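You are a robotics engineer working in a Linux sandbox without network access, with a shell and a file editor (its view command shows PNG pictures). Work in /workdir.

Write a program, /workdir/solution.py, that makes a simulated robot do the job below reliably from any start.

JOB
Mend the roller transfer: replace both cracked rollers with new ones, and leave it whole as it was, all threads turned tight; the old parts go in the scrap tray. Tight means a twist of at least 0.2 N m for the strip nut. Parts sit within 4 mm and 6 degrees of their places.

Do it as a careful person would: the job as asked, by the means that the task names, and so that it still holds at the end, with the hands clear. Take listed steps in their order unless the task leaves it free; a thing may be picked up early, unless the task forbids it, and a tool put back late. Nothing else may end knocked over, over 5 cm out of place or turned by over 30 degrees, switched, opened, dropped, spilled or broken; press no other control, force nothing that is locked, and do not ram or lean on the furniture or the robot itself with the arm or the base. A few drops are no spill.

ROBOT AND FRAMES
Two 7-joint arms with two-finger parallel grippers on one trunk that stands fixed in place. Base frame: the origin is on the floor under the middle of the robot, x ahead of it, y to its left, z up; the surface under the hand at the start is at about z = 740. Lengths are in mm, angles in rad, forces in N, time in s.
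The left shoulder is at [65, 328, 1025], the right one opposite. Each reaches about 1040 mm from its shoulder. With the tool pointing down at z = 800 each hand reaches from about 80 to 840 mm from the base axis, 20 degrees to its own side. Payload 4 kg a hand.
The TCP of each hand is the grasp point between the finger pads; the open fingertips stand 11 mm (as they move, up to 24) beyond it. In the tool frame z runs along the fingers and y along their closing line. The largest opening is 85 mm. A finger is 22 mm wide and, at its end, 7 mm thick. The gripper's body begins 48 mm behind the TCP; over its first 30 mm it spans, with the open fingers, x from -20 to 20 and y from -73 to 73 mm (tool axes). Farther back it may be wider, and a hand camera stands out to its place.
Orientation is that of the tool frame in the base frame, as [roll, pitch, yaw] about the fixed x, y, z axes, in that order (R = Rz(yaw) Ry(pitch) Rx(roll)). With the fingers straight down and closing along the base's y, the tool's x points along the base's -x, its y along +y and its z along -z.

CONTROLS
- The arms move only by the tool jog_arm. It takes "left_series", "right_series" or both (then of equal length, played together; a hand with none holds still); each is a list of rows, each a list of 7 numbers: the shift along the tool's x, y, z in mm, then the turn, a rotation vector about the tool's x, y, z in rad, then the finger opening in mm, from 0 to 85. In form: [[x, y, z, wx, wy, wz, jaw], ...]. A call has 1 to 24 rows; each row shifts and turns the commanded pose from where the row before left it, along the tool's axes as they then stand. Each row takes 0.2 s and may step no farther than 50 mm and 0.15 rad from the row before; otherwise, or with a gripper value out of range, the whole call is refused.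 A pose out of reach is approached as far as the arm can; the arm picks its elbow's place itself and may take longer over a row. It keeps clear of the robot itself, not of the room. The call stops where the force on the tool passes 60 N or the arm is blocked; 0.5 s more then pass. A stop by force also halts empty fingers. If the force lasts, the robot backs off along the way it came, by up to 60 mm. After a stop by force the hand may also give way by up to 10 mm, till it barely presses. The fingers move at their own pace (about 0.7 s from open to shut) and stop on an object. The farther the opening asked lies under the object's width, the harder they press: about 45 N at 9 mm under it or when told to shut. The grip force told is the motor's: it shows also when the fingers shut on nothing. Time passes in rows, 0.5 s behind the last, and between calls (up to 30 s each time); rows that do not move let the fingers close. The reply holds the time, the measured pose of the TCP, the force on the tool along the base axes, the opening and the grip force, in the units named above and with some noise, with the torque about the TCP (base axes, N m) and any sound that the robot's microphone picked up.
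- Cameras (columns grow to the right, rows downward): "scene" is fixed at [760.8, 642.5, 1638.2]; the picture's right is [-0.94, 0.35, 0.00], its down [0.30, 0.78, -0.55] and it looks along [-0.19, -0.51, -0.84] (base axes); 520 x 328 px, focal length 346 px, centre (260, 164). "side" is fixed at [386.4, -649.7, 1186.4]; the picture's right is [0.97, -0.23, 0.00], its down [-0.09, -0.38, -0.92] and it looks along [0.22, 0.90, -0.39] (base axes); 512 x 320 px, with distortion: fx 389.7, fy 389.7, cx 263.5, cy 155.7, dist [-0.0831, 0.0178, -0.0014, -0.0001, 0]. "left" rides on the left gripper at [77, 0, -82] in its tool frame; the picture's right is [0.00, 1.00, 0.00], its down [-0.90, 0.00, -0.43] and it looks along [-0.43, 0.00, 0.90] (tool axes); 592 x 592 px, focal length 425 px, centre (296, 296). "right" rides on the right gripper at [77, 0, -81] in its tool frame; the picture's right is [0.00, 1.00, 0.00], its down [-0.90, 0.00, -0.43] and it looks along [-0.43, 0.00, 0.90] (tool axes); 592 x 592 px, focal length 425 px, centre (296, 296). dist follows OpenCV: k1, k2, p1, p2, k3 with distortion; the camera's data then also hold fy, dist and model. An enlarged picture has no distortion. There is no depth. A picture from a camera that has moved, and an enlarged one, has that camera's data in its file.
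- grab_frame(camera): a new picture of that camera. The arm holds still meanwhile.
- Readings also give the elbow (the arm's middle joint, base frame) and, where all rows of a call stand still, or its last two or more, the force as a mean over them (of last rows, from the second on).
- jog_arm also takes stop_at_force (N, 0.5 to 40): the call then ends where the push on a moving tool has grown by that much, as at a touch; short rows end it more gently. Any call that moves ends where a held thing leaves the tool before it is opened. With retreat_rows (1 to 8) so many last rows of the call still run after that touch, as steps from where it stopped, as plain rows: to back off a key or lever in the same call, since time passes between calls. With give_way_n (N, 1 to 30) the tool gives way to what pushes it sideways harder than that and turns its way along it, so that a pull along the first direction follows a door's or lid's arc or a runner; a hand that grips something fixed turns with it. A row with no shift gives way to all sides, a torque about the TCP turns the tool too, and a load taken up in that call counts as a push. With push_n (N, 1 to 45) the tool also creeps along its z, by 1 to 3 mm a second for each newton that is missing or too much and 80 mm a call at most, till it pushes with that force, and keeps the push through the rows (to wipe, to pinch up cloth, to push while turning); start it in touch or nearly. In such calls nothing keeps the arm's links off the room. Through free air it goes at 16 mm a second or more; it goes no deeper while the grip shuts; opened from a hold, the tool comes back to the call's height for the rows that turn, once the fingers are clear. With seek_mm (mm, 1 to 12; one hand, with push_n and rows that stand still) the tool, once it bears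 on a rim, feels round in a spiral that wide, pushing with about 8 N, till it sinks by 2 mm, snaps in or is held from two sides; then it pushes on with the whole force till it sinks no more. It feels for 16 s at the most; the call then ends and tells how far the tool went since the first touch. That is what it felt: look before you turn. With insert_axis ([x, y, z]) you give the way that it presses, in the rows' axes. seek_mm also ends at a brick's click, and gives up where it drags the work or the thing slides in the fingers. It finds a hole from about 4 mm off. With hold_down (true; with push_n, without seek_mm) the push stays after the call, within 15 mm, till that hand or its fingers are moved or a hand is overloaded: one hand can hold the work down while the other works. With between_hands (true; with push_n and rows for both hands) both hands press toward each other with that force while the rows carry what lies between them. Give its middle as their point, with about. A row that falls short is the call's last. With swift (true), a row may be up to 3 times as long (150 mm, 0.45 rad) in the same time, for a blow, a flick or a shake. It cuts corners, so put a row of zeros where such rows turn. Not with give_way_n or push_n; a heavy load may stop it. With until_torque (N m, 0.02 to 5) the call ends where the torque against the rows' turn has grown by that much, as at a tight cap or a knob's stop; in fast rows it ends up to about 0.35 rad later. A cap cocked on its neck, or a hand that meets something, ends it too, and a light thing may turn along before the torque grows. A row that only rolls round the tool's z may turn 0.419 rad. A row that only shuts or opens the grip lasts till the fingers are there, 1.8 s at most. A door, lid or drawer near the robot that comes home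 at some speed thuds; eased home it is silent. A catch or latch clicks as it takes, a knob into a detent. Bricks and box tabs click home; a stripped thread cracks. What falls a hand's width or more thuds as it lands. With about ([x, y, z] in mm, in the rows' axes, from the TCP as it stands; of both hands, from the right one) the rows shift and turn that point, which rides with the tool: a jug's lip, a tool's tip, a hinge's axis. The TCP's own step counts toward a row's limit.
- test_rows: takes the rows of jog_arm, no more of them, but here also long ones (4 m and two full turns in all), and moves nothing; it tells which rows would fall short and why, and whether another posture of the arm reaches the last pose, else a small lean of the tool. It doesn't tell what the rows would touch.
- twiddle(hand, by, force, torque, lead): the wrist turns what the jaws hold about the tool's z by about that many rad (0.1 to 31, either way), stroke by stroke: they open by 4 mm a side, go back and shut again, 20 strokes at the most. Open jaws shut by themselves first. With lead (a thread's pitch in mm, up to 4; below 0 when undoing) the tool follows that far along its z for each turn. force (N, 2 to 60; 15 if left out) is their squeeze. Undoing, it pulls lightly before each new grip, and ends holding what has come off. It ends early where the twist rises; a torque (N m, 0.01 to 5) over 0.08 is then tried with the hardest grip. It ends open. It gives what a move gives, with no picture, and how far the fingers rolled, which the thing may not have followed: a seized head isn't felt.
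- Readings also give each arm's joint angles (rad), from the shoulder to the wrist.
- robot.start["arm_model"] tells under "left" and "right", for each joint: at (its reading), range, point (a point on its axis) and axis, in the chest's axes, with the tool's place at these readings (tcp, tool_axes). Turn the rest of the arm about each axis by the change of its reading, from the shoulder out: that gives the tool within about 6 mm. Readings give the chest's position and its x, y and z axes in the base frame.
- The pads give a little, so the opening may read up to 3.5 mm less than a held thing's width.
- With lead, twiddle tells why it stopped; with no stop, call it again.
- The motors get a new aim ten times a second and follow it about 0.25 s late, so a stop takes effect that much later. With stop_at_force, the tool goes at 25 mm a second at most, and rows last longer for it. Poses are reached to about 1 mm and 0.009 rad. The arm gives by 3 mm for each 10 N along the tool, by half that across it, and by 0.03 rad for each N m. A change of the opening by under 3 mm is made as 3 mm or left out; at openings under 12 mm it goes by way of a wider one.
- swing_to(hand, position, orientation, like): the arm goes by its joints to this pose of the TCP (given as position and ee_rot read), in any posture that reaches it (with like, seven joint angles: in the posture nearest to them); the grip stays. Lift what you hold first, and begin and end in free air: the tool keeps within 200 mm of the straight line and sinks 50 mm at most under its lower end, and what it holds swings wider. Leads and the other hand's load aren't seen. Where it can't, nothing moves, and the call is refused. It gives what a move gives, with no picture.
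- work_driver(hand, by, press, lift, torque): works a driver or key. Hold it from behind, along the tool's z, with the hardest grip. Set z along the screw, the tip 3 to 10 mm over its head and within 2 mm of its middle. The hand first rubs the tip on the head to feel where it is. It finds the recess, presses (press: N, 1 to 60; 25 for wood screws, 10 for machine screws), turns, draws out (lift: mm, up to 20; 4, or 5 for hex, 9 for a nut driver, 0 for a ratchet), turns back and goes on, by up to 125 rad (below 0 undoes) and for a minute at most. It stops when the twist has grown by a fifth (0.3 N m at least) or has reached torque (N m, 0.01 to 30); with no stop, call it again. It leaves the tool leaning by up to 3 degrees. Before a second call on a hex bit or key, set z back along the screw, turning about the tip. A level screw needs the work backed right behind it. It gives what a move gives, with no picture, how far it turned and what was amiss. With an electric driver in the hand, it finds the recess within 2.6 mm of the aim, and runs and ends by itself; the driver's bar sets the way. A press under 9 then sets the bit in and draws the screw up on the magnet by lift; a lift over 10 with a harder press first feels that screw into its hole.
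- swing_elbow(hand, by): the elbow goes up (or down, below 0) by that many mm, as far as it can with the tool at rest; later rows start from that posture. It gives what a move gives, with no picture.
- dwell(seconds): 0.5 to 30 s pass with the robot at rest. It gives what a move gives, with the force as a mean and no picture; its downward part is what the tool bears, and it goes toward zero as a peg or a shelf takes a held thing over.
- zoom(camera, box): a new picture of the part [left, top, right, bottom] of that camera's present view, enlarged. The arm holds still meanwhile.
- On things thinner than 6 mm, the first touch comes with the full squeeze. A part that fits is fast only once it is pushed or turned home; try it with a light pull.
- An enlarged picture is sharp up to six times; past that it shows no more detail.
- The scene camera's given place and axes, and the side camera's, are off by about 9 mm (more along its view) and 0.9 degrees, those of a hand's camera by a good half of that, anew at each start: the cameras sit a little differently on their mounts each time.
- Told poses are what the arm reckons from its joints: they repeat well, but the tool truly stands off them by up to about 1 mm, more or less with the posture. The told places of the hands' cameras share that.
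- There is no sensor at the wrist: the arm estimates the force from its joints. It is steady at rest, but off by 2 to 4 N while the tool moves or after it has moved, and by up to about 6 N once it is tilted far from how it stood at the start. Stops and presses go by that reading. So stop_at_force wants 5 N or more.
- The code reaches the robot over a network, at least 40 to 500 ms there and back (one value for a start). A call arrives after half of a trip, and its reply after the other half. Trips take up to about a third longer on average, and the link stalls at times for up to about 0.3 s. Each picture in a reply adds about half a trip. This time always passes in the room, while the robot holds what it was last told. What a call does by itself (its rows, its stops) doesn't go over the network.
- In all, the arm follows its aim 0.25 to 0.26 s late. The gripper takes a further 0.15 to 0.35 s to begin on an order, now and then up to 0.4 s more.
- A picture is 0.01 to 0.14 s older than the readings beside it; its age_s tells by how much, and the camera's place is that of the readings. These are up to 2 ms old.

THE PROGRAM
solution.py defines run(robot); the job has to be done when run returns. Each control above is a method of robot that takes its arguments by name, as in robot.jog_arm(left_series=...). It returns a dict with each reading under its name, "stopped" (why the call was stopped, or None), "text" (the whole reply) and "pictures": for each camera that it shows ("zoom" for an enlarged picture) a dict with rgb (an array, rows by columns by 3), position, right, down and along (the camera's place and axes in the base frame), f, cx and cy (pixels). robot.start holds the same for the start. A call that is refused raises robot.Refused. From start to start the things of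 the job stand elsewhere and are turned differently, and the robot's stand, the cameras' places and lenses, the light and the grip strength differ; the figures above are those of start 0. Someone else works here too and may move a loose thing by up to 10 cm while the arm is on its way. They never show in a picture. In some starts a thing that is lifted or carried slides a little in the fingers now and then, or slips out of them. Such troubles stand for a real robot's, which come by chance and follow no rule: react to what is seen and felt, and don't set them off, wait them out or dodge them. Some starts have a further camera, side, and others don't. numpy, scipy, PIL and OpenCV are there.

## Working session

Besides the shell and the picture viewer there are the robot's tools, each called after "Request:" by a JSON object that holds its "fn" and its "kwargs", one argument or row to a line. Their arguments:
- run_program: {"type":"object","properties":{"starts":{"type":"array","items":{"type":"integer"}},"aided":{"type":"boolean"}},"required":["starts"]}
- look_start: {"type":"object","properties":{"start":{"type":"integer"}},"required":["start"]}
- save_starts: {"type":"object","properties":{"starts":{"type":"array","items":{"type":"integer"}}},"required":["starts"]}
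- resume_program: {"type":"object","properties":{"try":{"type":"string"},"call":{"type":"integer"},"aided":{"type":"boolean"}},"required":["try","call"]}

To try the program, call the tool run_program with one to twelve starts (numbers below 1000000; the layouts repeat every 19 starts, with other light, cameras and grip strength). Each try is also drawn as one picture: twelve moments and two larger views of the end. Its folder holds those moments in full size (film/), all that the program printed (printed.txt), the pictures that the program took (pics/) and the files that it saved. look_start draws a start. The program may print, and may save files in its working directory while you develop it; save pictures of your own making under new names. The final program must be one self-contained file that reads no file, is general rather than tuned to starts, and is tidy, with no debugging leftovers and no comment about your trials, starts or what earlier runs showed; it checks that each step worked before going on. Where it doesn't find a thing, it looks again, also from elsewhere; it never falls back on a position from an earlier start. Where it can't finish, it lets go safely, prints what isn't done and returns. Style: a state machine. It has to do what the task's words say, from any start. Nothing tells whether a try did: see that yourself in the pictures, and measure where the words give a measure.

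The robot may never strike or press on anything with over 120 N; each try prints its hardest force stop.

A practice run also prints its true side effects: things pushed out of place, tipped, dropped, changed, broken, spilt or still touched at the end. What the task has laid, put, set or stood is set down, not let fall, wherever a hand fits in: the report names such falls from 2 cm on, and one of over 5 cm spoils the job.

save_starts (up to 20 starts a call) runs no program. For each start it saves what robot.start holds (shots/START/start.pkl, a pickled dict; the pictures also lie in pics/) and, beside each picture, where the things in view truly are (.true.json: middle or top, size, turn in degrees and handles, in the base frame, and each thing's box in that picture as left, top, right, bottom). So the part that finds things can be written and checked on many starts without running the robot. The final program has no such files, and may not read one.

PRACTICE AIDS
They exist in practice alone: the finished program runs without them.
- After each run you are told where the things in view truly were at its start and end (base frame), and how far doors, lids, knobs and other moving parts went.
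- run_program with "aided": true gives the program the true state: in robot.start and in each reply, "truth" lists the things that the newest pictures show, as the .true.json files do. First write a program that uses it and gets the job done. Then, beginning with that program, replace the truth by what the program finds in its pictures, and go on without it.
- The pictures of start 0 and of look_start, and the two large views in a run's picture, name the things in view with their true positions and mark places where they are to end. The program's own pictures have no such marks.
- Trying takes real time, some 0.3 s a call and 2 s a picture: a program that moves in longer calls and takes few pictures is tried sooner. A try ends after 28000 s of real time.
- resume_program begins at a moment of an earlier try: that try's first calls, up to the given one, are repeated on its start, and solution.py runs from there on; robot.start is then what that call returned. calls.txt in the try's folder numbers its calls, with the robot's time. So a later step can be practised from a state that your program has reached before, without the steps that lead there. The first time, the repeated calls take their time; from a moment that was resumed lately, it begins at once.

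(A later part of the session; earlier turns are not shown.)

```bash
cd /workdir && cat src/d_parts.py
```

```text
# ---------------------------------------------------------------- the parts, and finding them in a view

# length: from its middle to its end; width: across the grip; opening: of the fingers round it;
# rest: its middle over what it lies on; tip: how far under its middle the fingertips should go.
Kind = namedtuple('Kind', 'name colour model length width opening rest tip')
NUT = Kind('nut', 'brass', nut_model, 13., 25., 38., 7.5, 4.)
STRIP = Kind('strip', 'green', strip_model, 145., 14., 28., 6., 4.)
ROLLER = Kind('white roller', 'white', roller_model, 60., 26., 37., 13., 6.)
CRACKED = Kind('cracked roller', 'brown', roller_model, 60., 26., 37., 13., 6.)


class Part:
    """A part and its seat in the transfer.

    Its state is 'seated', 'tight' (a nut), 'held', 'lying' (off the transfer),
    'lost' (to be looked for), 'buried' (under the rollers) or 'scrapped'.
    """

    def __init__(self, kind, seat, state):
        self.kind, self.seat, self.state = kind, seat, state
        self.pose = None        # where it was last known to be
        self.felt_seat = None   # where its seat was felt to be as it came off
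        self.bad_grips = []     # tool poses that did not get hold of it

    def __str__(self):
        return f'{self.kind.name} (x {self.seat.p[0]:+.0f}, y {self.seat.p[1]:+.0f})'

    @property
    def upright(self):
        return self.pose.R[2, 2] > 0.995

    def misses(self, tool):
        """How often a grip like this one has failed."""
        return sum(np.linalg.norm(bad.twist_to(tool) / [8, 8, 8, 0.25, 0.25, 0.25]) < 1 for bad in self.bad_grips)


def slide_to_height(view, pose, z):
    """The pose at another height that shows in the same place of the picture."""
    way = pose.p - view.camera.p
    return pose.moved(way * (z - pose.p[2]) / way[2])


def spot_nuts(view, z):
    """Where brass of a nut's size shows, as if it lay at a height."""
    mask = cv2.morphologyEx(is_colour('brass', view.rgb).astype(np.uint8), cv2.MORPH_OPEN, np.ones((3, 3)))
    _, _, stats, centres = cv2.connectedComponentsWithStats(mask)
    found = []
    for area, centre in zip(stats[1:, cv2.CC_STAT_AREA], centres[1:]):
        ray = view.ray(centre + 0.5)
        depth = (z - view.camera.p[2]) / ray[2]
        if depth > 0 and 120 < area * (depth / view.f) ** 2 < 2500:
            found.append(level(view.camera.p + depth * ray))
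    return found


def spot_bars(view, kind, near, radius):
    """Where something of a strip's or a roller's colour and shape shows, as if it lay at a point's height."""
    inside = [(0, 0, kind.length - 2, 0.4 * kind.width)]
    beside = [(0, s * (kind.width / 2 + 10), kind.length, 3) for s in (1, -1)]
    beyond = [(s * (kind.length + 12), 0, 10, kind.width / 2 + 4) for s in (1, -1)]
    return Plan(view, level(near), radius).matches(kind.colour, inside, beside + beyond)


def triangulate_nut(first, second, guess, table):
    """Where along one view's line of sight to a nut another view shows most brass."""
    ball = 13 * unit(np.indices((5, 5, 5)).reshape(3, -1).T - 2.)
    poses = [slide_to_height(first, guess, table + z) for z in range(6, 84, 2)]
    return max(poses, key=lambda pose: is_colour('brass', second.colours(pose.p + [ball, ball / 2])).mean())


def measure_nut(views, guess):
    """Fits a nut, whichever way up it lies."""
    tilts = [(0, 0), (0, 0.26), (np.pi, 0), (np.pi, 0.26)]
    tilts += [(tilt, yaw) for tilt in (0.75, np.pi / 2, 2.4) for yaw in np.arange(12) * np.pi / 6]
    guesses = [Pose(guess.p, rot(UP * yaw) @ rot([0, tilt, 0])) for tilt, yaw in tilts]
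    return best_fit(views, guesses, nut_model, None, [5, 5, 5, 0.3, 0.3, 0.3], good=0.9)


def measure_bar(views, kind, guess, table):
    """Fits a strip or a roller that lies on the table or on something that stands there."""
    heights = [guess.p[2]] + [table + kind.rest + z for z in (0, 15, 32, 50)]
    guesses = [slide_to_height(views[0], level(guess.p, guess.yaw), z).nudged([0, 0, 0, 0, pitch, 0])
               for pitch in (0, 0.25, -0.25) for z in heights]
    sigma = [8, 8, 12, 1e-4, 0.1, 0.08]
    found = best_fit(views, guesses, kind.model, kind.colour, sigma)
    if kind is STRIP and found.support < 0.85:
        tipped = fit(views, found.pose, tipped_strip_model, kind.colour, sigma)
        if tipped.support > found.support + 0.1:
            return Fit(tipped.pose.nudged([0, 0, 0, np.pi / 2, 0, 0]), tipped.support)
    return found


def spot_transfer(view, near):
    """Rough poses of the transfer, known by its two green strips."""
    top = STRIP_Z + STRIP.rest
    strips = [(x, 0, 6, 145) for x in (-STRIP_X, STRIP_X)]
    beside = [(x + aside, 0, 8, 145) for x in (-STRIP_X, STRIP_X) for aside in (-21, 21)]
    found = Plan(view, level(near + UP * top), 320).matches('green', strips, beside, least=0.3)
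    return [pose.raised(-top) for pose in found]


def measure_transfer(view, guess):
    found = fit([view], guess, transfer_model, 'green', [10, 10, 12, 1e-4, 1e-4, 0.05])
    return level(found.pose.p, wrap(found.pose.yaw, np.pi)) if found.support > 0.7 else None


def spot_tray(view, near):
    round_it = [(0, y, 100, 8) for y in (-82, 82)] + [(x, 0, 8, 70) for x in (-112, 112)]
    found = Plan(view, level(near + UP * TRAY_RIM), 320).matches('red', [(0, 0, 98, 68)], round_it, least=0.3)
    return [pose.raised(-TRAY_RIM) for pose in found]


def measure_tray(view, guess, least=0.6):
    found = fit([view], guess, tray_model, 'red', [15, 15, 1, 1e-4, 1e-4, 0.1])
    return level(found.pose.p, found.pose.yaw) if found.support > least else None


def look_into_tray(view, tray):
    """How many cracked rollers lie in the tray, and where another one has most room."""
    plan = Plan(view, tray.raised(TRAY_FLOOR + CRACKED.rest), 110)
    x, y, _ = np.moveaxis(plan.origin.local(plan.points), -1, 0)
    roller = plan.mask('wood') & (abs(x) < 97) & (abs(y) < 67)
    count = int(roller.sum() * Plan.CELL ** 2 / (2 * CRACKED.length * CRACKED.width) + 0.6)
    lane = min((-24, 24), key=lambda lane: (roller & (abs(x) < 60) & (abs(y - lane) < 28)).sum())
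    return count, plan.origin @ level([0, lane, 0])


def slot_colour(view, seat):
    """'white' or 'wood' for the roller in a slot, None if it shows none."""
    points = seat.at([[x, y, 12] for x in range(-50, 51, 4) for y in (-4, 0, 4)])
    rgb = view.colours(points)[view.sees(points)]
    return next((name for name in ('white', 'wood') if len(rgb) > 20 and is_colour(name, rgb).mean() > 0.5), None)


# ---------------------------------------------------------------- grips, and room for them

# frame: what counts as the part's pose while it is held; the part is laid down with this frame level.
Grip = namedtuple('Grip', 'tool opening frame')


def grasp(kind, lean):
    """The tool's pose in the axes of a part that it holds, the fingers clear of what the part lies on."""
    axes = tool_axes(0, lean)
    tip = min(kind.tip, kind.rest - 2 - FINGER_HALF * abs(np.sin(lean)))
    return Pose(axes[:, 2] * (tip / np.cos(lean) - FINGER_REACH), axes)


def plain_grip(kind, pose, lean):
    return Grip(pose @ grasp(kind, lean), kind.opening, pose)


def ways_to_right_nut(pose):
    """Tool axes to take a nut with and to lay it down with, and a cost for the tilt that is left."""
    head, leans = pose.R[:, 2], np.arange(-0.4, 0.95, 0.1)
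    for turn in np.arange(8) * np.pi / 4:
        for lean in (-0.4, 0, 0.3, 0.6, 0.9):
            axes = tool_axes(np.arctan2(head[1], head[0]) + turn, lean)
            costs = [np.arccos(np.clip(tool_axes(0, end)[2] @ axes.T @ head, -1, 1)) + 0.2 * abs(end - 0.2)
                     for end in leans]
            skew = abs(np.sin(2 * turn)) * np.hypot(*head[:2])
            yield axes, tool_axes(0, leans[np.argmin(costs)]), min(costs) + skew + 0.2 * abs(lean)


def ways_to_right_bar(pose, tipped):
    """The same for a strip or a roller; a tipped strip is rolled till it falls on its face."""
    for turn in (0, np.pi):
        along = rot(UP * pose.yaw) @ rot([0, -np.arcsin(pose.R[2, 0]), 0]) @ rot(UP * turn)
        for lean in (0, 0.3, 0.6):
            yield along @ tool_axes(0, lean), rot([tipped * 1., 0, 0]) @ tool_axes(0, lean), 0.4 * lean


def righting_grips(kind, pose):
    """Grips on a part however it lies, each with a cost."""
    tipped = kind is STRIP and abs(pose.R[2, 2]) < 0.5
    middle = pose.at(UP * 2.5) if kind is NUT else pose.p
    for axes, end, cost in ways_to_right_nut(pose) if kind is NUT else ways_to_right_bar(pose, tipped):
        along = rot(UP * tool_yaw(axes))[:, 0] if kind is NUT else pose.R[:, 0]
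        deep = Pose(middle + axes[:, 2] * ((-2 if tipped else kind.tip) - FINGER_REACH), axes)
        for share in (0, 0.3, -0.3, 0.55, -0.55):
            for narrower in (0, 6):
                grip = Grip(deep.moved(along * share * kind.length), kind.opening - narrower,
                            Pose(pose.p, axes @ end.T))
                yield grip, cost + 0.4 * abs(share) + 0.02 * narrower


def hand_outline(width, opening):
    """Points on the underside of a hand whose fingers close from an opening to a width, in the tool's axes."""
    sections = ((0, 7, 11), (18, 10, 11), (30, 19, 14), (48, 31, 20), (88, 54, 20))   # behind, out, across
    fingers = [(x, side * y, FINGER_REACH - behind) for behind, out, across in sections for side in (1, -1)
               for x in np.linspace(-across, across, 5) for y in np.linspace(width / 2, opening / 2 + out, 4)]
    camera = [(x, y, -80) for x in (67, 103) for y in (-18, 18)]
    return np.array(fingers + camera)


class Relief:
    """The heights of known things: each is a rectangle, padded all round by a radius."""

    def __init__(self, table):
        self.table, self.solids = table, []

    def add(self, pose, length, width, radius=2.):
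        self.solids.append((level(pose.p, pose.yaw), pose.R[2, 0], np.array([length, width]), radius))

    def add_box(self, top, length, width):
        self.add(top.raised(-2), length, width)

    def add_part(self, part, padding=0.):
        if part.kind is STRIP:
            self.add(part.pose.raised(4), STRIP.length - 2, 5, 2 + padding)
        elif part.kind is NUT:
            self.add(level(part.pose.p), 5, 5, 8 + padding)
        else:
            self.add(part.pose, part.kind.length, 0, part.kind.rest + padding)

    def heights(self, points):
        tops = np.full(points.shape[:-1], self.table)
        for pose, slope, size, radius in self.solids:
            local = pose.local(points)[..., :2]
            rise = radius ** 2 - ((abs(local) - size).clip(0) ** 2).sum(-1)
            top = pose.p[2] + slope * local[..., 0] + np.sqrt(rise.clip(0))
            tops = np.where(rise > 0, np.maximum(tops, top), tops)
        return tops

    def shortfall(self, tool, width, opening):
        """How far over a pose a hand that comes down will meet something."""
        points = tool.at(hand_outline(width, opening))
        return max(0., float((self.heights(points) - points[:, 2]).max()))
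```

```bash
cd /workdir && sed -n 1,340p src/f_job.py
```

```text
# ---------------------------------------------------------------- the job

def search_pattern(yaw):
    """Offsets (x, y, yaw) to try round a stud, the nearest first."""
    offsets = [(0, 0, 0)] + [(0, 0, turn * yaw) for turn in (1, -1, 2, -2) if yaw]
    for radius, count in ((1.5, 6), (3., 10)):
        offsets += [(radius * np.cos(a), radius * np.sin(a), 0) for a in np.arange(count) * 2 * np.pi / count]
    return offsets


# From how far over its seat a part is lowered, and the offsets to try where it meets something.
INSERTION = {NUT: (11, search_pattern(0)),
             STRIP: (29, search_pattern(0.012)),
             ROLLER: (24, [(0, 0, 0), (1.5, 0, 0), (-1.5, 0, 0), (0, 2, 0), (0, -2, 0)])}


class Job:
    """The state machine. Each state does one step and returns the state that follows."""

    MOST_STEPS = 400
    TRIES = 6        # for one step on one part
    CARRY_Z = 88.    # over the table: the middle of a carried part
    CLEAR_Z = 125.   # over the table: the TCP of an empty hand on its way

    def __init__(self, robot):
        self.robot = robot
        readings = dict(robot.start)
        self.arms = [Arm(robot, side, readings) for side in ('left', 'right')]
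        self.arm, self.part = None, None        # the arm at work, and the part it works on
        self.table, self.transfer = TABLE_GUESS, None
        self.tray, self.lane = None, None       # the scrap tray, and the best place in it
        self.front, self.clutter = None, None   # a plan of the table in front of the transfer, and what lies there
        sides = (-STRIP_X, STRIP_X)
        self.nuts = [Part(NUT, level([x, 0, NUT_Z]), 'seated') for x in sides]
        self.strips = [Part(STRIP, level([x, 0, STRIP_Z], np.pi / 2), 'seated') for x in sides]
        self.cracked, self.rollers = [], []

    @property
    def parts(self):
        return self.nuts + self.strips + self.cracked + self.rollers

    def run(self):
        state, failures = self.go_home, Counter()
        for _ in range(self.MOST_STEPS):
            try:
                state = state()
            except (Trouble, self.robot.Refused) as trouble:
                print(f'{state.__name__}: {trouble}')
                failures[state.__name__, self.part] += 1
                state = self.back_off if max(failures.values()) < self.TRIES else None
            if state is None:
                break
        self.finish()

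    def finish(self):
        """Sets down what may still be held, clears the hands and says how things stand."""
        try:
            if self.arm and self.arm.part:
                self.arm.feel(self.table - self.arm.pose.p[2])
                self.release(self.arm)
            self.back_off()
            self.use(None)
        except (Trouble, self.robot.Refused) as trouble:
            print(f'finish: {trouble}')
        done = {NUT: 'tight', STRIP: 'seated', ROLLER: 'seated', CRACKED: 'scrapped'}
        undone = [f'the {part} is {part.state}' for part in self.parts if part.state != done[part.kind]]
        if not self.cracked:
            print('Not done: no roller has been replaced.')
        else:
            print('Not done: ' + ', '.join(undone) + '.' if undone else 'The transfer is mended.')

    # --- states: getting ready, and choosing what to do

    def go_home(self):
        for arm in self.arms:
            arm.swing_home()
        return self.choose_step

    def choose_step(self):
        """Picks the next part to work on, and what to do with it."""
        self.part = None
        if self.transfer is None:
            return self.find_the_transfer
        if not all(arm.transfer for arm in self.arms):
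            return self.calibrate
        if self.tray is None:
            return self.find_the_tray
        steps = [(self.look_for_part, self.parts, ['lost'])]
        if (any(part.state != 'scrapped' for part in self.cracked)
                or any(part.state != 'seated' for part in self.rollers)
                or any(part.state == 'buried' for part in self.nuts)):
            steps += [(self.take_off_nut, self.nuts, ['seated', 'tight']),
                      (self.take_out, self.strips + self.cracked, ['seated']),
                      (self.fetch, self.cracked, ['lying']),
                      (self.uncover, self.nuts, ['buried'])]
        steps += [(self.fetch, self.rollers + self.strips[::-1], ['lying']),
                  (self.grip_nut, self.nuts, ['seated']),
                  (self.fetch, self.nuts[::-1], ['lying'])]
        for step, parts, states in steps:
            self.part = next((part for part in parts if part.state in states), None)
            if self.part:
                return step
        return self.inspect

    def back_off(self):
        """After trouble: lays down what is held, or lifts the empty hand clear."""
        arm = self.arm
        if arm and arm.part:
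            return self.park
        if self.part:
            self.part.state = 'lost'
        if arm and arm.pose.p[2] < self.table + self.CLEAR_Z - 5:
            if arm.jaw == 0:
                arm.set_jaw(min(arm.read('width') + 10, OPEN))
            arm.feel(self.table + self.CLEAR_Z - arm.pose.p[2], 15)
        return self.choose_step

    def find_the_transfer(self):
        self.transfer = self.search_for(np.array([600., 0., 0.]), spot_transfer, measure_transfer)
        if self.transfer is None:
            raise Trouble('the transfer is not to be seen')
        return self.choose_step

    def calibrate(self):
        """Calibrates a hand's camera on the transfer, and sees which rollers are cracked."""
        arm = self.use(next(arm for arm in [self.arm] + self.arms if arm.transfer is None))
        view = self.calibrate_camera(arm)
        seats = [level([0, y, ROLLER_Z]) for y in SLOTS_Y]
        cracked = [seat for seat in seats if slot_colour(view, arm.transfer @ seat) == 'wood']
        if len(cracked) == 2:
            self.cracked = [Part(CRACKED, seat, 'seated') for seat in cracked]
            self.rollers = [Part(ROLLER, seat, 'lost' if seat in cracked else 'seated') for seat in seats]
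        elif not self.cracked:
            arm.transfer = None
            raise Trouble('it is not plain which two rollers are cracked')
        for part in self.parts:
            part.pose = self.transfer @ part.seat if part.state == 'seated' else None
        return self.choose_step

    def find_the_tray(self):
        self.locate_tray()
        return self.choose_step

    def look_for_part(self):
        """Sees what has become of a part."""
        part = self.part
        if part.kind is CRACKED and self.locate_tray() > sum(other.state == 'scrapped' for other in self.cracked):
            part.state = 'scrapped'
        elif not self.locate(part, self.arm if part.pose else None):
            if part.kind is not NUT or not self.over_transfer(part.pose.p, 40):
                raise Trouble(f'the {part} is not to be seen')
            part.state = 'buried'
        elif self.on_seat(part):
            part.state = 'seated'
        elif self.over_transfer(part.pose.p, 25):
            return self.lay_right
        else:
            part.state = 'lying'
        return self.choose_step

    def inspect(self):
        """A last look at the rollers; the strips and nuts were each seen in their places."""
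        view = self.overview(self.transfer.p, self.arm)
        self.part = next((part for part in self.rollers
                          if slot_colour(view, self.arm.transfer @ part.seat) != 'white'), None)
        if self.part:
            raise Trouble(f'the {self.part} does not show in its slot')
        return None

    # --- states: taking a part

    def take_off_nut(self):
        part, arm = self.part, self.worker(self.part)
        self.survey_front(arm)
        seat = self.seat_of(arm, part)
        lean, stroke = self.plan_strokes(arm, seat)
        grip = plain_grip(NUT, level(seat.p, arm.heading(seat.p) - stroke / 2).at_height(part.pose.p[2]), lean)
        self.reach_round(arm, NUT, grip)
        for _ in range(int((THREAD_TURNS + 3) * 2 * np.pi / stroke)):
            poses = arm.spin(arm.aim, seat.p, stroke, 0.44)
            end = poses[-1]
            if arm.play([(pose, 0) for pose in poses + [end, end.raised(5)]], swift=True):
                raise Trouble(f'the {part} does not turn')
            if arm.pose.p[2] > end.p[2] + 2:
                arm.move(end)
                on_stud = arm.pose
                arm.note_hold(part, grasp(NUT, lean).inverse())
                if not arm.feel(14, 12):
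                    self.note_seat(arm, on_stud)
                    return self.park
                arm.forget()
            self.turn_back(arm, end, end.turned(-stroke, seat.p), seat.p, -stroke)
        raise Trouble(f'the {part} does not come off')

    def take_out(self):
        """Lifts a strip or a roller out of its seat."""
        part = self.part
        if part.kind is CRACKED:
            self.locate_tray()
        else:
            self.survey_front(self.worker(part))
        arm = self.worker(part)
        pose = arm.facing(arm.transfer @ part.seat)
        lean = self.lean(arm, part.kind, [pose] + self.goals(arm, part))
        if lean is None:
            return self.lay_right
        gripped = self.take(arm, plain_grip(part.kind, pose, lean))
        if part.kind is STRIP:
            self.note_seat(arm, gripped)
        return self.scrap if part.kind is CRACKED else self.park

    def uncover(self):
        """Turns to the roller that lies nearest over a buried nut."""
        nut = self.part
        seated = [part for part in self.rollers if part.state == 'seated']
        if not seated:
            raise Trouble(f'the {nut} is not to be had')
        nut.state, self.part = 'lost', min(seated, key=lambda part: spacing(part.pose.p, nut.pose.p))
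        return self.take_out

    def fetch(self):
        """Takes a lying part in a grip that will also do where it is to go."""
        part, kind = self.part, self.part.kind
        if kind is CRACKED:
            self.locate_tray()
        if not self.locate(part, self.worker(part)):
            raise Trouble(f'the {part} is not to be seen')
        arm = self.worker(part)
        pose = self.frame(arm, kind, part.pose)
        lean = self.lean(arm, kind, [pose] + self.goals(arm, part))
        if lean is None or not part.upright:
            return self.lay_right
        grip = plain_grip(kind, pose, lean)
        if part.misses(grip.tool) > 1 or self.relief().shortfall(grip.tool, kind.width, grip.opening) > 2:
            return self.lay_right
        self.take(arm, grip)
        return self.scrap if kind is CRACKED else self.insert

    def lay_right(self):
        """Takes a part that lies awkwardly, in the best grip that there is room for."""
        part, kind, relief = self.part, self.part.kind, self.relief()
        choices = []
        for grip, cost in righting_grips(kind, part.pose):
            shortfall = relief.shortfall(grip.tool, kind.width, grip.opening)
            cost += 0.05 * shortfall + 0.5 * part.misses(grip.tool)
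            choices += [(cost + spacing(arm.shoulder, part.pose.p) / 2000, arm, grip, shortfall)
                        for arm in self.arms if shortfall < kind.tip + 2.5 and arm.can_turn_to(grip.tool)
                        and arm.reaches(grip.tool) and arm.reaches(grip.tool.raised(self.CARRY_Z))]
        if not choices and kind is NUT and self.over_transfer(part.pose.p, -15):
            part.state = 'buried'
            return self.choose_step
        if not choices:
            raise Trouble(f'there is no room for the fingers round the {part}')
        _, arm, grip, shortfall = min(choices, key=lambda choice: choice[0])
        self.survey_front(arm)
        self.take(arm, grip, shortfall)
        arm.move(arm.aim.raised(self.CARRY_Z - 29), step=20)
        return self.park

    # --- states: putting the held part somewhere

    def park(self):
        """Lays the held part on the table in front of the transfer."""
        place = self.free_place(self.arm)
        try:
            self.set_down(self.arm, place, slack=10)
        except Trouble:
            self.clutter |= np.linalg.norm(place.local(self.front.points), axis=-1) < 20
            raise
        self.part.state = 'lying'
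        return self.choose_step

    def scrap(self):
        arm = self.arm
        for _ in range(3):
            self.carry(arm, arm.facing(self.lane).at_height(self.table + self.CARRY_Z))
            seen = measure_tray(arm.look(), self.tray, least=0.45)
            if seen and spacing(seen.p, self.tray.p) < 6:
                self.set_down(arm, arm.facing(self.lane), slack=30)
                return self.look_for_part
            self.locate_tray(arm)
        raise Trouble('the scrap tray does not stay where it was seen')

    def insert(self):
        """Lowers the held part into its seat; where it meets something, tries a little aside."""
        arm, part = self.arm, self.part
        seat, (above, offsets) = self.goals(arm, part)[0], INSERTION[part.kind]
        self.carry(arm, seat.raised(above + 4))
        for x, y, yaw in offsets:
            arm.measure_hold()
            arm.settle(arm.tool_for(seat.nudged([x, y, above, 0, 0, yaw])))
            if self.lower(arm, seat) > 4.2:
                arm.move(arm.tool_for(seat.raised(above + 4)), step=10)
            elif part.kind is NUT:
                arm.forget()
                return self.screw_on
            else:
                self.release(arm)
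                return self.look_for_part
        raise Trouble(f'the {part} does not go into its place')

    def grip_nut(self):
        """Takes hold of a nut that sits loose on its stud."""
        part, arm = self.part, self.worker(self.part)
        lean, stroke = self.plan_strokes(arm, self.seat_of(arm, part))
        part.pose = self.goals(arm, part)[0].at_height(part.pose.p[2])
        self.reach_round(arm, NUT, plain_grip(NUT, part.pose, lean))
        return self.screw_on

    def screw_on(self):
        """Turns the gripped nut, which sits on its stud, until it is tight."""
        arm, part = self.arm, self.part
        seat = self.seat_of(arm, part)
        lean, stroke = self.plan_strokes(arm, seat)
        nut, turned, stalled = level(part.pose.p, tool_yaw(arm.aim.R)), 0., False
        while not (stalled and self.tighten(arm, nut.p)):
            push = 1.5 if turned < 2.5 * np.pi and not stalled else 0.
            if stalled:
                stalled = False
            else:
                limit = {'until_torque': 0.3} if nut.p[2] < seat.p[2] + 3.5 else {}
                poses = arm.spin(arm.aim.raised(-push), nut.p, -stroke, 0.145)
                stalled = arm.play([(pose, 0) for pose in poses], **limit) or nut.p[2] < seat.p[2] + 0.1
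            angle = (nut.yaw - tool_yaw(arm.aim.R) + 0.5) % (2 * np.pi) - 0.5
            turned += max(angle, 0.1)
            if turned > (THREAD_TURNS + 4) * 2 * np.pi:
                raise Trouble(f'the {part} does not get tight')
            nut = nut.at_height(max(nut.p[2] - THREAD_LEAD * angle / (2 * np.pi), seat.p[2]))
            self.turn_back(arm, arm.aim.raised(push), nut @ grasp(NUT, lean), nut.p, angle)
        arm.set_jaw(NUT.opening)
        arm.move(arm.aim.raised(30))
        return self.check_nut

    def check_nut(self):
        """Looks whether the tight nut is down on its strip; if not, it comes off again."""
        part, seat = self.part, self.arm.transfer @ self.part.seat
        if not self.locate(part, self.arm) or not self.on_seat(part):
            raise Trouble(f'the {part} does not show on its stud')
```

```bash
cd /workdir && sed -n 340,700p src/f_job.py
```

```text
            raise Trouble(f'the {part} does not show on its stud')
        if part.pose.p[2] > seat.p[2] + 3.5:
            return self.take_off_nut
        part.state = 'tight'
        return self.choose_step

    # --- the hands

    def arm_for(self, point):
        return min(self.arms, key=lambda arm: spacing(arm.shoulder, point))

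    def worker(self, part):
        """The arm that brings a part where it is to go."""
        if part.kind is CRACKED:
            return self.arm_for(self.tray.p)
        return self.arm_for(part.pose.p if part.kind is ROLLER else self.transfer.at(part.seat.p))

    def use(self, arm):
        """Clears the other arm out of this one's way, and straightens out a cramped one."""
        last, self.arm = self.arm, arm
        if last and not last.part and (last is not arm or last.cramped):
            if last.aim.p[2] < self.table + 200:
                last.travel(last.within_reach(last.aim.at_height(self.table + 200)), self.table + self.CLEAR_Z)
            last.swing_home()
        return arm

    def frame(self, arm, kind, pose):
        """The level pose by which an arm takes a part."""
        return arm.facing(level(pose.p, self.transfer.yaw if kind is NUT else pose.yaw))

    def goals(self, arm, part):
        """The poses that the hand has to bring a part to."""
        if part.kind is CRACKED:
            return [arm.facing(self.lane)]
        seat = self.seat_of(arm, part)
        if part.kind is NUT:
            return self.stroke_poses(arm, seat, self.plan_strokes(arm, seat)[1])
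        return [arm.facing(seat)]

    def lean(self, arm, kind, poses):
        carried = [pose.at_height(max(pose.p[2], self.table + self.CARRY_Z)) for pose in poses]
        return arm.lean_for(kind, poses + carried)

    # --- looking

    def calibrate_camera(self, arm):
        """Looks at the transfer from several sides; returns the view from straight above."""
        middle = self.transfer.at([0, 0, STRIP_Z])
        views = []
        for turn, lean, distance in ((0, 0.45, 310), (1.3, 0.7, 270), (1.3, 0, 260), (0, 0, 250),
                                     (-1.3, 0, 260), (-1.3, 0.7, 270), (0, 0.45, 220)):
            pose = arm.viewpoint(middle, distance, arm.heading(middle) + turn, lean)
            arm.travel(pose, self.table + self.CLEAR_Z, jaw=OPEN)
            views.append(arm.look())
        sigma = [10, 10, 12, 1e-4, 1e-4, 0.05]
        rough = fit(views[:1], self.transfer, transfer_model, 'green', sigma, (24, 16, 8, 4, 2))
        found, mount = fit_mount(views, rough.pose, CAMERA_MOUNT)
        if found.support < 0.8:
            raise Trouble(f'the views of the {arm.side} camera do not agree')
        arm.mount, arm.transfer = mount, found.pose
        self.transfer, self.table = found.pose, found.pose.p[2]
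        tops = self.transfer.at([[[x, y, ROLLER_Z + 13] for x in range(-40, 41, 5)] for y in SLOTS_Y])
        colours = np.median(views[0].colours(tops), 1)
        gain = 200 / np.median(colours[np.argsort(colours[:, 2])[3:]], 0)
        arm.gain = arm.gain * gain
        views[0].rgb *= gain
        return views[0]

    def overview(self, point, arm=None):
        """A view down on a point of the table, from high up."""
        arm = self.use(arm or self.arm_for(point))
        pose = arm.viewpoint(np.array([point[0], point[1], self.table]), 380, 0, 0.3)
        arm.travel(pose, self.table + self.CLEAR_Z, jaw=None if arm.part else OPEN)
        return arm.look()

    def search(self, near, find, arm=None):
        """Looks the table over, beginning at a point, until find(view, point) gives something."""
        middle = near if self.transfer is None else self.transfer.p
        grid = [(middle[0] + x, middle[1] + y) for x in (20, -170) for y in (-480, -240, 0, 240, 480)]
        first = (np.clip(near[0], middle[0] - 170, middle[0] + 60), near[1])
        for x, y in [first] + sorted(grid, key=lambda point: spacing(point, near)):
            point = np.array([x, y, self.table])
            found = find(self.overview(point, arm), point)
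            if found is not None:
                return found
        return None

    def search_for(self, near, spot_it, measure_it, arm=None):
        """Searches for a big thing, and measures it once it is in the middle of the view."""
        def find(view, point):
            for _ in range(3):
                rough = next(iter(spot_it(view, point)), None)
                if rough is None:
                    break
                if spacing(rough.p, point) < 50:
                    return measure_it(view, rough)
                point = rough.p
                view = self.overview(point, arm)
            return None

        return self.search(near, find, arm)

    def beside_transfer(self, arm):
        """The table beyond the transfer's end, on an arm's side."""
        return self.transfer.p + [0, 300 * np.sign(arm.shoulder[1]), 0]

    def locate_tray(self, arm=None):
        """Finds the tray and the best place in it; returns how many rollers lie in it."""
        def measure(view, rough):
            pose = measure_tray(view, rough)
            return pose and (pose, *look_into_tray(view, pose))

        near = self.tray.p if self.tray else self.beside_transfer(self.arms[0])
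        found = self.search_for(near, spot_tray, measure, arm)
        if found is None:
            raise Trouble('the scrap tray is not to be seen')
        self.tray, count, self.lane = found
        return count

    def is_another(self, view, part, pose):
        """Whether what a view shows at a pose is known to be another part."""
        if part.kind is CRACKED and (abs(self.tray.local(pose.p)[:2]) < [100, 70]).all():
            return True
        others = [other.pose for other in self.placed_parts() if other.kind is part.kind]
        if part.kind is NUT:
            return any(spacing(other.p, slide_to_height(view, pose, other.p[2]).p) < 12 for other in others)
        return any(np.linalg.norm(other.p - pose.p) < 12 for other in others)

    def candidates(self, view, part, near, radius):
        """Rough poses of what may be the part, the likeliest first."""
        if part.kind is NUT:
            fits = [Fit(pose, 1.) for pose in spot_nuts(view, near[2]) if spacing(pose.p, near) < radius]
        else:
            fits = [measure_bar([view], part.kind, rough, self.table)
                    for rough in spot_bars(view, part.kind, near, radius)]
        fits.sort(key=lambda found: (-min(found.support, 0.7), spacing(found.pose.p, near)))
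        return [pose for pose, support in fits if support > 0.4 and not self.is_another(view, part, pose)]

    def close_view(self, arm, kind, frame, tilted):
        """A view of a part from just over it, or from one side."""
        hover = grasp(kind, 0.3).raised(125)
        poses = [frame @ Pose([0, 0, 0], rot([side * 0.55 * tilted, 0, 0])) @ hover for side in (1, -1)]
        pose = min(poses, key=lambda pose: abs(np.linalg.norm(arm.to_wrist(pose)) - 520))
        arm.travel(arm.within_reach(pose), self.table + self.CLEAR_Z, jaw=OPEN)
        return arm.look()

    def look_closely(self, part, guess, arm=None):
        """Measures a part from two sides, near where it is thought to lie; None if it is not there."""
        kind = part.kind
        for _ in range(3):
            arm = self.use(arm if arm and spacing(arm.shoulder, guess.p) < 800 else self.arm_for(guess.p))
            frame = self.frame(arm, kind, guess)
            first = self.close_view(arm, kind, frame, tilted=False)
            guess, support = (frame, 0.) if kind is NUT else measure_bar([first], kind, frame, self.table)
            if support < 0.75 or self.is_another(first, part, guess):
                guess = next(iter(self.candidates(first, part, frame.p, 200)), None)
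            if guess is None:
                return None
            if spacing(guess.p, frame.p) < 20:
                break
        if kind is NUT:
            first = arm.zoom(first, guess.p, 24)
        second = self.close_view(arm, kind, self.frame(arm, kind, guess), tilted=True)
        if kind is NUT:
            guess = triangulate_nut(first, second, guess, self.table)
            found = measure_nut([first, arm.zoom(second, guess.p, 24)], guess)
        else:
            found = measure_bar([first, second], kind, guess, self.table)
        return found.pose if found.support > 0.5 else None

    def locate(self, part, arm):
        """Looks for a part where it was last, or else all over the table; tells whether it was found."""
        def find(view, point):
            roughs = self.candidates(view, part, point + UP * part.kind.rest, 320)[:2]
            return next(filter(None, (self.look_closely(part, rough) for rough in roughs)), None)

        pose, near = None, self.beside_transfer(self.arms[1])
        if part.pose:
            near = part.pose.p
            landed = min(near[2], self.relief().heights(near) + part.kind.rest)
            pose = self.look_closely(part, part.pose.at_height(landed), arm)
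        pose = pose or self.search(near, find)
        if pose:
            part.pose = pose.at_height(max(pose.p[2], self.table + part.kind.rest))
        return pose is not None

    # --- what is known of the scene

    def placed_parts(self):
        """The parts with a known place, but for the one that is worked on."""
        return [part for part in self.parts if part is not self.part and part.state not in ('lost', 'scrapped')]

    def relief(self):
        relief = Relief(self.table)
        relief.add_box(self.transfer.raised(PLATE_TOP), 84, 174)
        relief.add_box(self.tray.raised(TRAY_RIM), 100, 70)
        for x in (-STRIP_X, STRIP_X):
            relief.add_box(self.transfer @ level([x, 0, WALL_TOP]), 6, 148)
            for y, top in ((-133, DOWEL_TOP), (0, STUD_TOP), (133, DOWEL_TOP)):
                relief.add_box(self.transfer @ level([x, y, top]), 2, 2)
        for part in self.placed_parts():
            relief.add_part(part)
        return relief

    def over_transfer(self, point, margin):
        return (abs(self.transfer.local(point)[:2]) < np.array([80, 175]) + margin).all()

    def seat_of(self, arm, part):
        seat = arm.transfer @ part.seat
        return seat if part.felt_seat is None else seat.moved((part.felt_seat - seat.p) * [1, 1, 0])

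    def note_seat(self, arm, tool):
        """Keeps where the held part was while the tool stood at a pose and the part still sat on its stud."""
        if arm.measure_hold() and spacing((tool @ arm.hold).p, arm.transfer.at(arm.part.seat.p)) < 3:
            arm.part.felt_seat = (tool @ arm.hold).p

    def on_seat(self, part):
        """Whether a part was seen in its place, or a nut anywhere on its stud."""
        seat = self.arm.transfer @ part.seat
        x, y, z = seat.local(part.pose.p)
        if part.kind is NUT:
            return np.hypot(x, y) < 3 and -5 < z < 14 and part.pose.R[2, 2] > 0.97
        askew = np.linalg.norm(np.cross(part.pose.R[:, 0], seat.R[:, 0]))
        return np.hypot(x, y) < 4 and abs(z) < 4.5 and askew < 0.06 and part.upright

    def survey_front(self, arm):
        """Sees what lies on the table in front of the transfer, other than the part that is worked on."""
        middle = self.transfer.at([-170, 0, 0])
        self.front = Plan(self.overview(middle, arm), level(middle, self.transfer.yaw), 340)
        own = Relief(self.table)
        own.add_part(self.part, padding=12)
        clutter = self.front.seen & ~self.front.mask('wood') & (own.heights(self.front.points) <= self.table)
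        self.clutter = cv2.morphologyEx(clutter.astype(np.uint8), cv2.MORPH_OPEN, np.ones((3, 3))) > 0

    def free_place(self, arm):
        """Where the held part can lie in front of the transfer, with room for the hand."""
        kind, side, relief = self.part.kind, np.sign(self.part.seat.p[0]), self.relief()
        wanted = arm.transfer.at([-125, -45 * side, 0] if kind is NUT else [-190 + 20 * side, 0, 0])
        box = [(0, 0, kind.length + (25 if kind.model is roller_model else 12), kind.opening / 2 + 13)]
        taken = self.clutter | (relief.heights(self.front.points) > self.table)
        points = self.front.points.reshape(-1, 3) + UP * kind.rest

        def suits(tool):
            return (arm.can_turn_to(tool) and relief.shortfall(tool, kind.width, kind.width) < 8
                    and all(arm.reaches(tool.moved(shift)) for shift in ([-10, 0, 0], [10, 0, 0], UP * 80)))

        choices = []
        for yaw in self.transfer.yaw + np.arange(4) * np.pi / 2:
            costs = (np.linalg.norm(self.front.points - wanted, axis=-1) + 20 * abs(wrap(yaw - arm.heading(wanted)))
                     + 2e4 * self.front.share(taken, box, yaw)
                     + 1000 * (1 - self.front.share(self.front.seen, box, yaw))).ravel()
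            cells = np.argsort(costs)[:12000:15]
            cell = next((cell for cell in cells if suits(arm.tool_for(level(points[cell], yaw)))), None)
            if cell is not None:
                choices.append((costs[cell], level(points[cell], yaw)))
        if not choices:
            raise Trouble(f'there is no place within reach for the {self.part}')
        return min(choices, key=lambda choice: choice[0])[1]

    # --- handling

    def reach_round(self, arm, kind, grip, shortfall=0.):
        """Brings the open fingers down round a part and shuts them."""
        self.use(arm).travel(grip.tool.raised(28), self.table + self.CLEAR_Z, jaw=grip.opening)
        if arm.feel(-28) and arm.pose.p[2] > grip.tool.p[2] + shortfall + 3:
            raise Trouble(f'the fingers met something on their way to the {kind.name}')
        arm.set_jaw(0)
        if not arm.grips(kind):
            raise Trouble(f'the fingers did not get hold of the {kind.name}')

    def take(self, arm, grip, shortfall=0.):
        """Grips the part and lifts it free; returns where the tool gripped it."""
        part = self.part
        part.bad_grips.append(grip.tool)
        self.reach_round(arm, part.kind, grip, shortfall)
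        gripped = arm.pose
        arm.note_hold(part, grip.tool.at_height(gripped.p[2]).inverse() @ grip.frame)
        if arm.feel(29, 25):
            arm.forget()
            raise Trouble(f'the {part} does not come free')
        part.bad_grips.clear()
        return gripped

    def carry(self, arm, pose):
        arm.travel(arm.tool_for(pose), arm.tool_for(pose.at_height(self.table + self.CARRY_Z)).p[2])

    def lower(self, arm, pose):
        """Lowers the held part till it touches; returns how far over a pose it stays."""
        arm.feel(pose.p[2] - 4 - (arm.pose @ arm.hold).p[2])
        return (arm.pose @ arm.hold).p[2] - pose.p[2]

    def release(self, arm):
        arm.forget()
        arm.set_jaw(arm.read('width') + 10)
        back = arm.aim.nudged([0, 0, -14, 0, 0, 0])
        arm.move(back, back.raised(20), step=10)

    def set_down(self, arm, pose, slack):
        self.carry(arm, pose.raised(slack + 14))
        if self.lower(arm, pose) > slack:
            arm.move(arm.aim.raised(20))
            raise Trouble(f'something is in the way under the {arm.part}')
        self.release(arm)

    # --- turning a nut

    def stroke_poses(self, arm, seat, stroke):
        """A nut on top of its thread, at the start, in the middle and at the end of a stroke."""
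        top = seat.p + UP * THREAD_LEAD * THREAD_TURNS
        return [level(top, arm.heading(top) + side * stroke / 2) for side in (1, 0, -1)]

    def plan_strokes(self, arm, seat):
        """The lean and the widest stroke with which an arm can turn a nut."""
        for stroke, most_lean in ((1.5 * np.pi, 0.01), (0.75 * np.pi, 0.31), (0.5 * np.pi, 1)):
            lean = self.lean(arm, NUT, self.stroke_poses(arm, seat, stroke))
            if lean is not None and lean < most_lean:
                return lean, stroke
        raise Trouble('a nut is out of reach')

    def turn_back(self, arm, end, start, about, angle):
        """Opens at a stroke's end, turns the empty fingers round the nut by an angle and shuts them at start."""
        poses = [start.turned(-angle * t, about) for t in np.linspace(1, 0, int(abs(angle) / 0.44) + 2)]
        poses = arm.line(end, poses[0]) + poses[1:] + [start]
        arm.play([(end, 0), (end, NUT.opening)] + [(pose, NUT.opening) for pose in poses] + [(start, 0)], swift=True)
        if not arm.grips(NUT):
            raise Trouble('the fingers have lost the nut')

    def tighten(self, arm, about):
        """Turns the nut on in small steps. It is tight once its corners force the squeezing fingers apart."""
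        widths, twists = [], []
        for _ in range(28):
            arm.play([(pose, 0) for pose in arm.spin(arm.aim, about, -0.05, 0.1)])
            widths.append(arm.read('width'))
            twists.append(arm.read('moment')[2])
            flats = min(widths[-8:])
            if flats < NUT_FLATS + 0.6 and widths[-1] > flats + 0.55 and max(twists[-3:]) > 0.3:
                return True
        return False


def run(robot):
    Job(robot).run()
```

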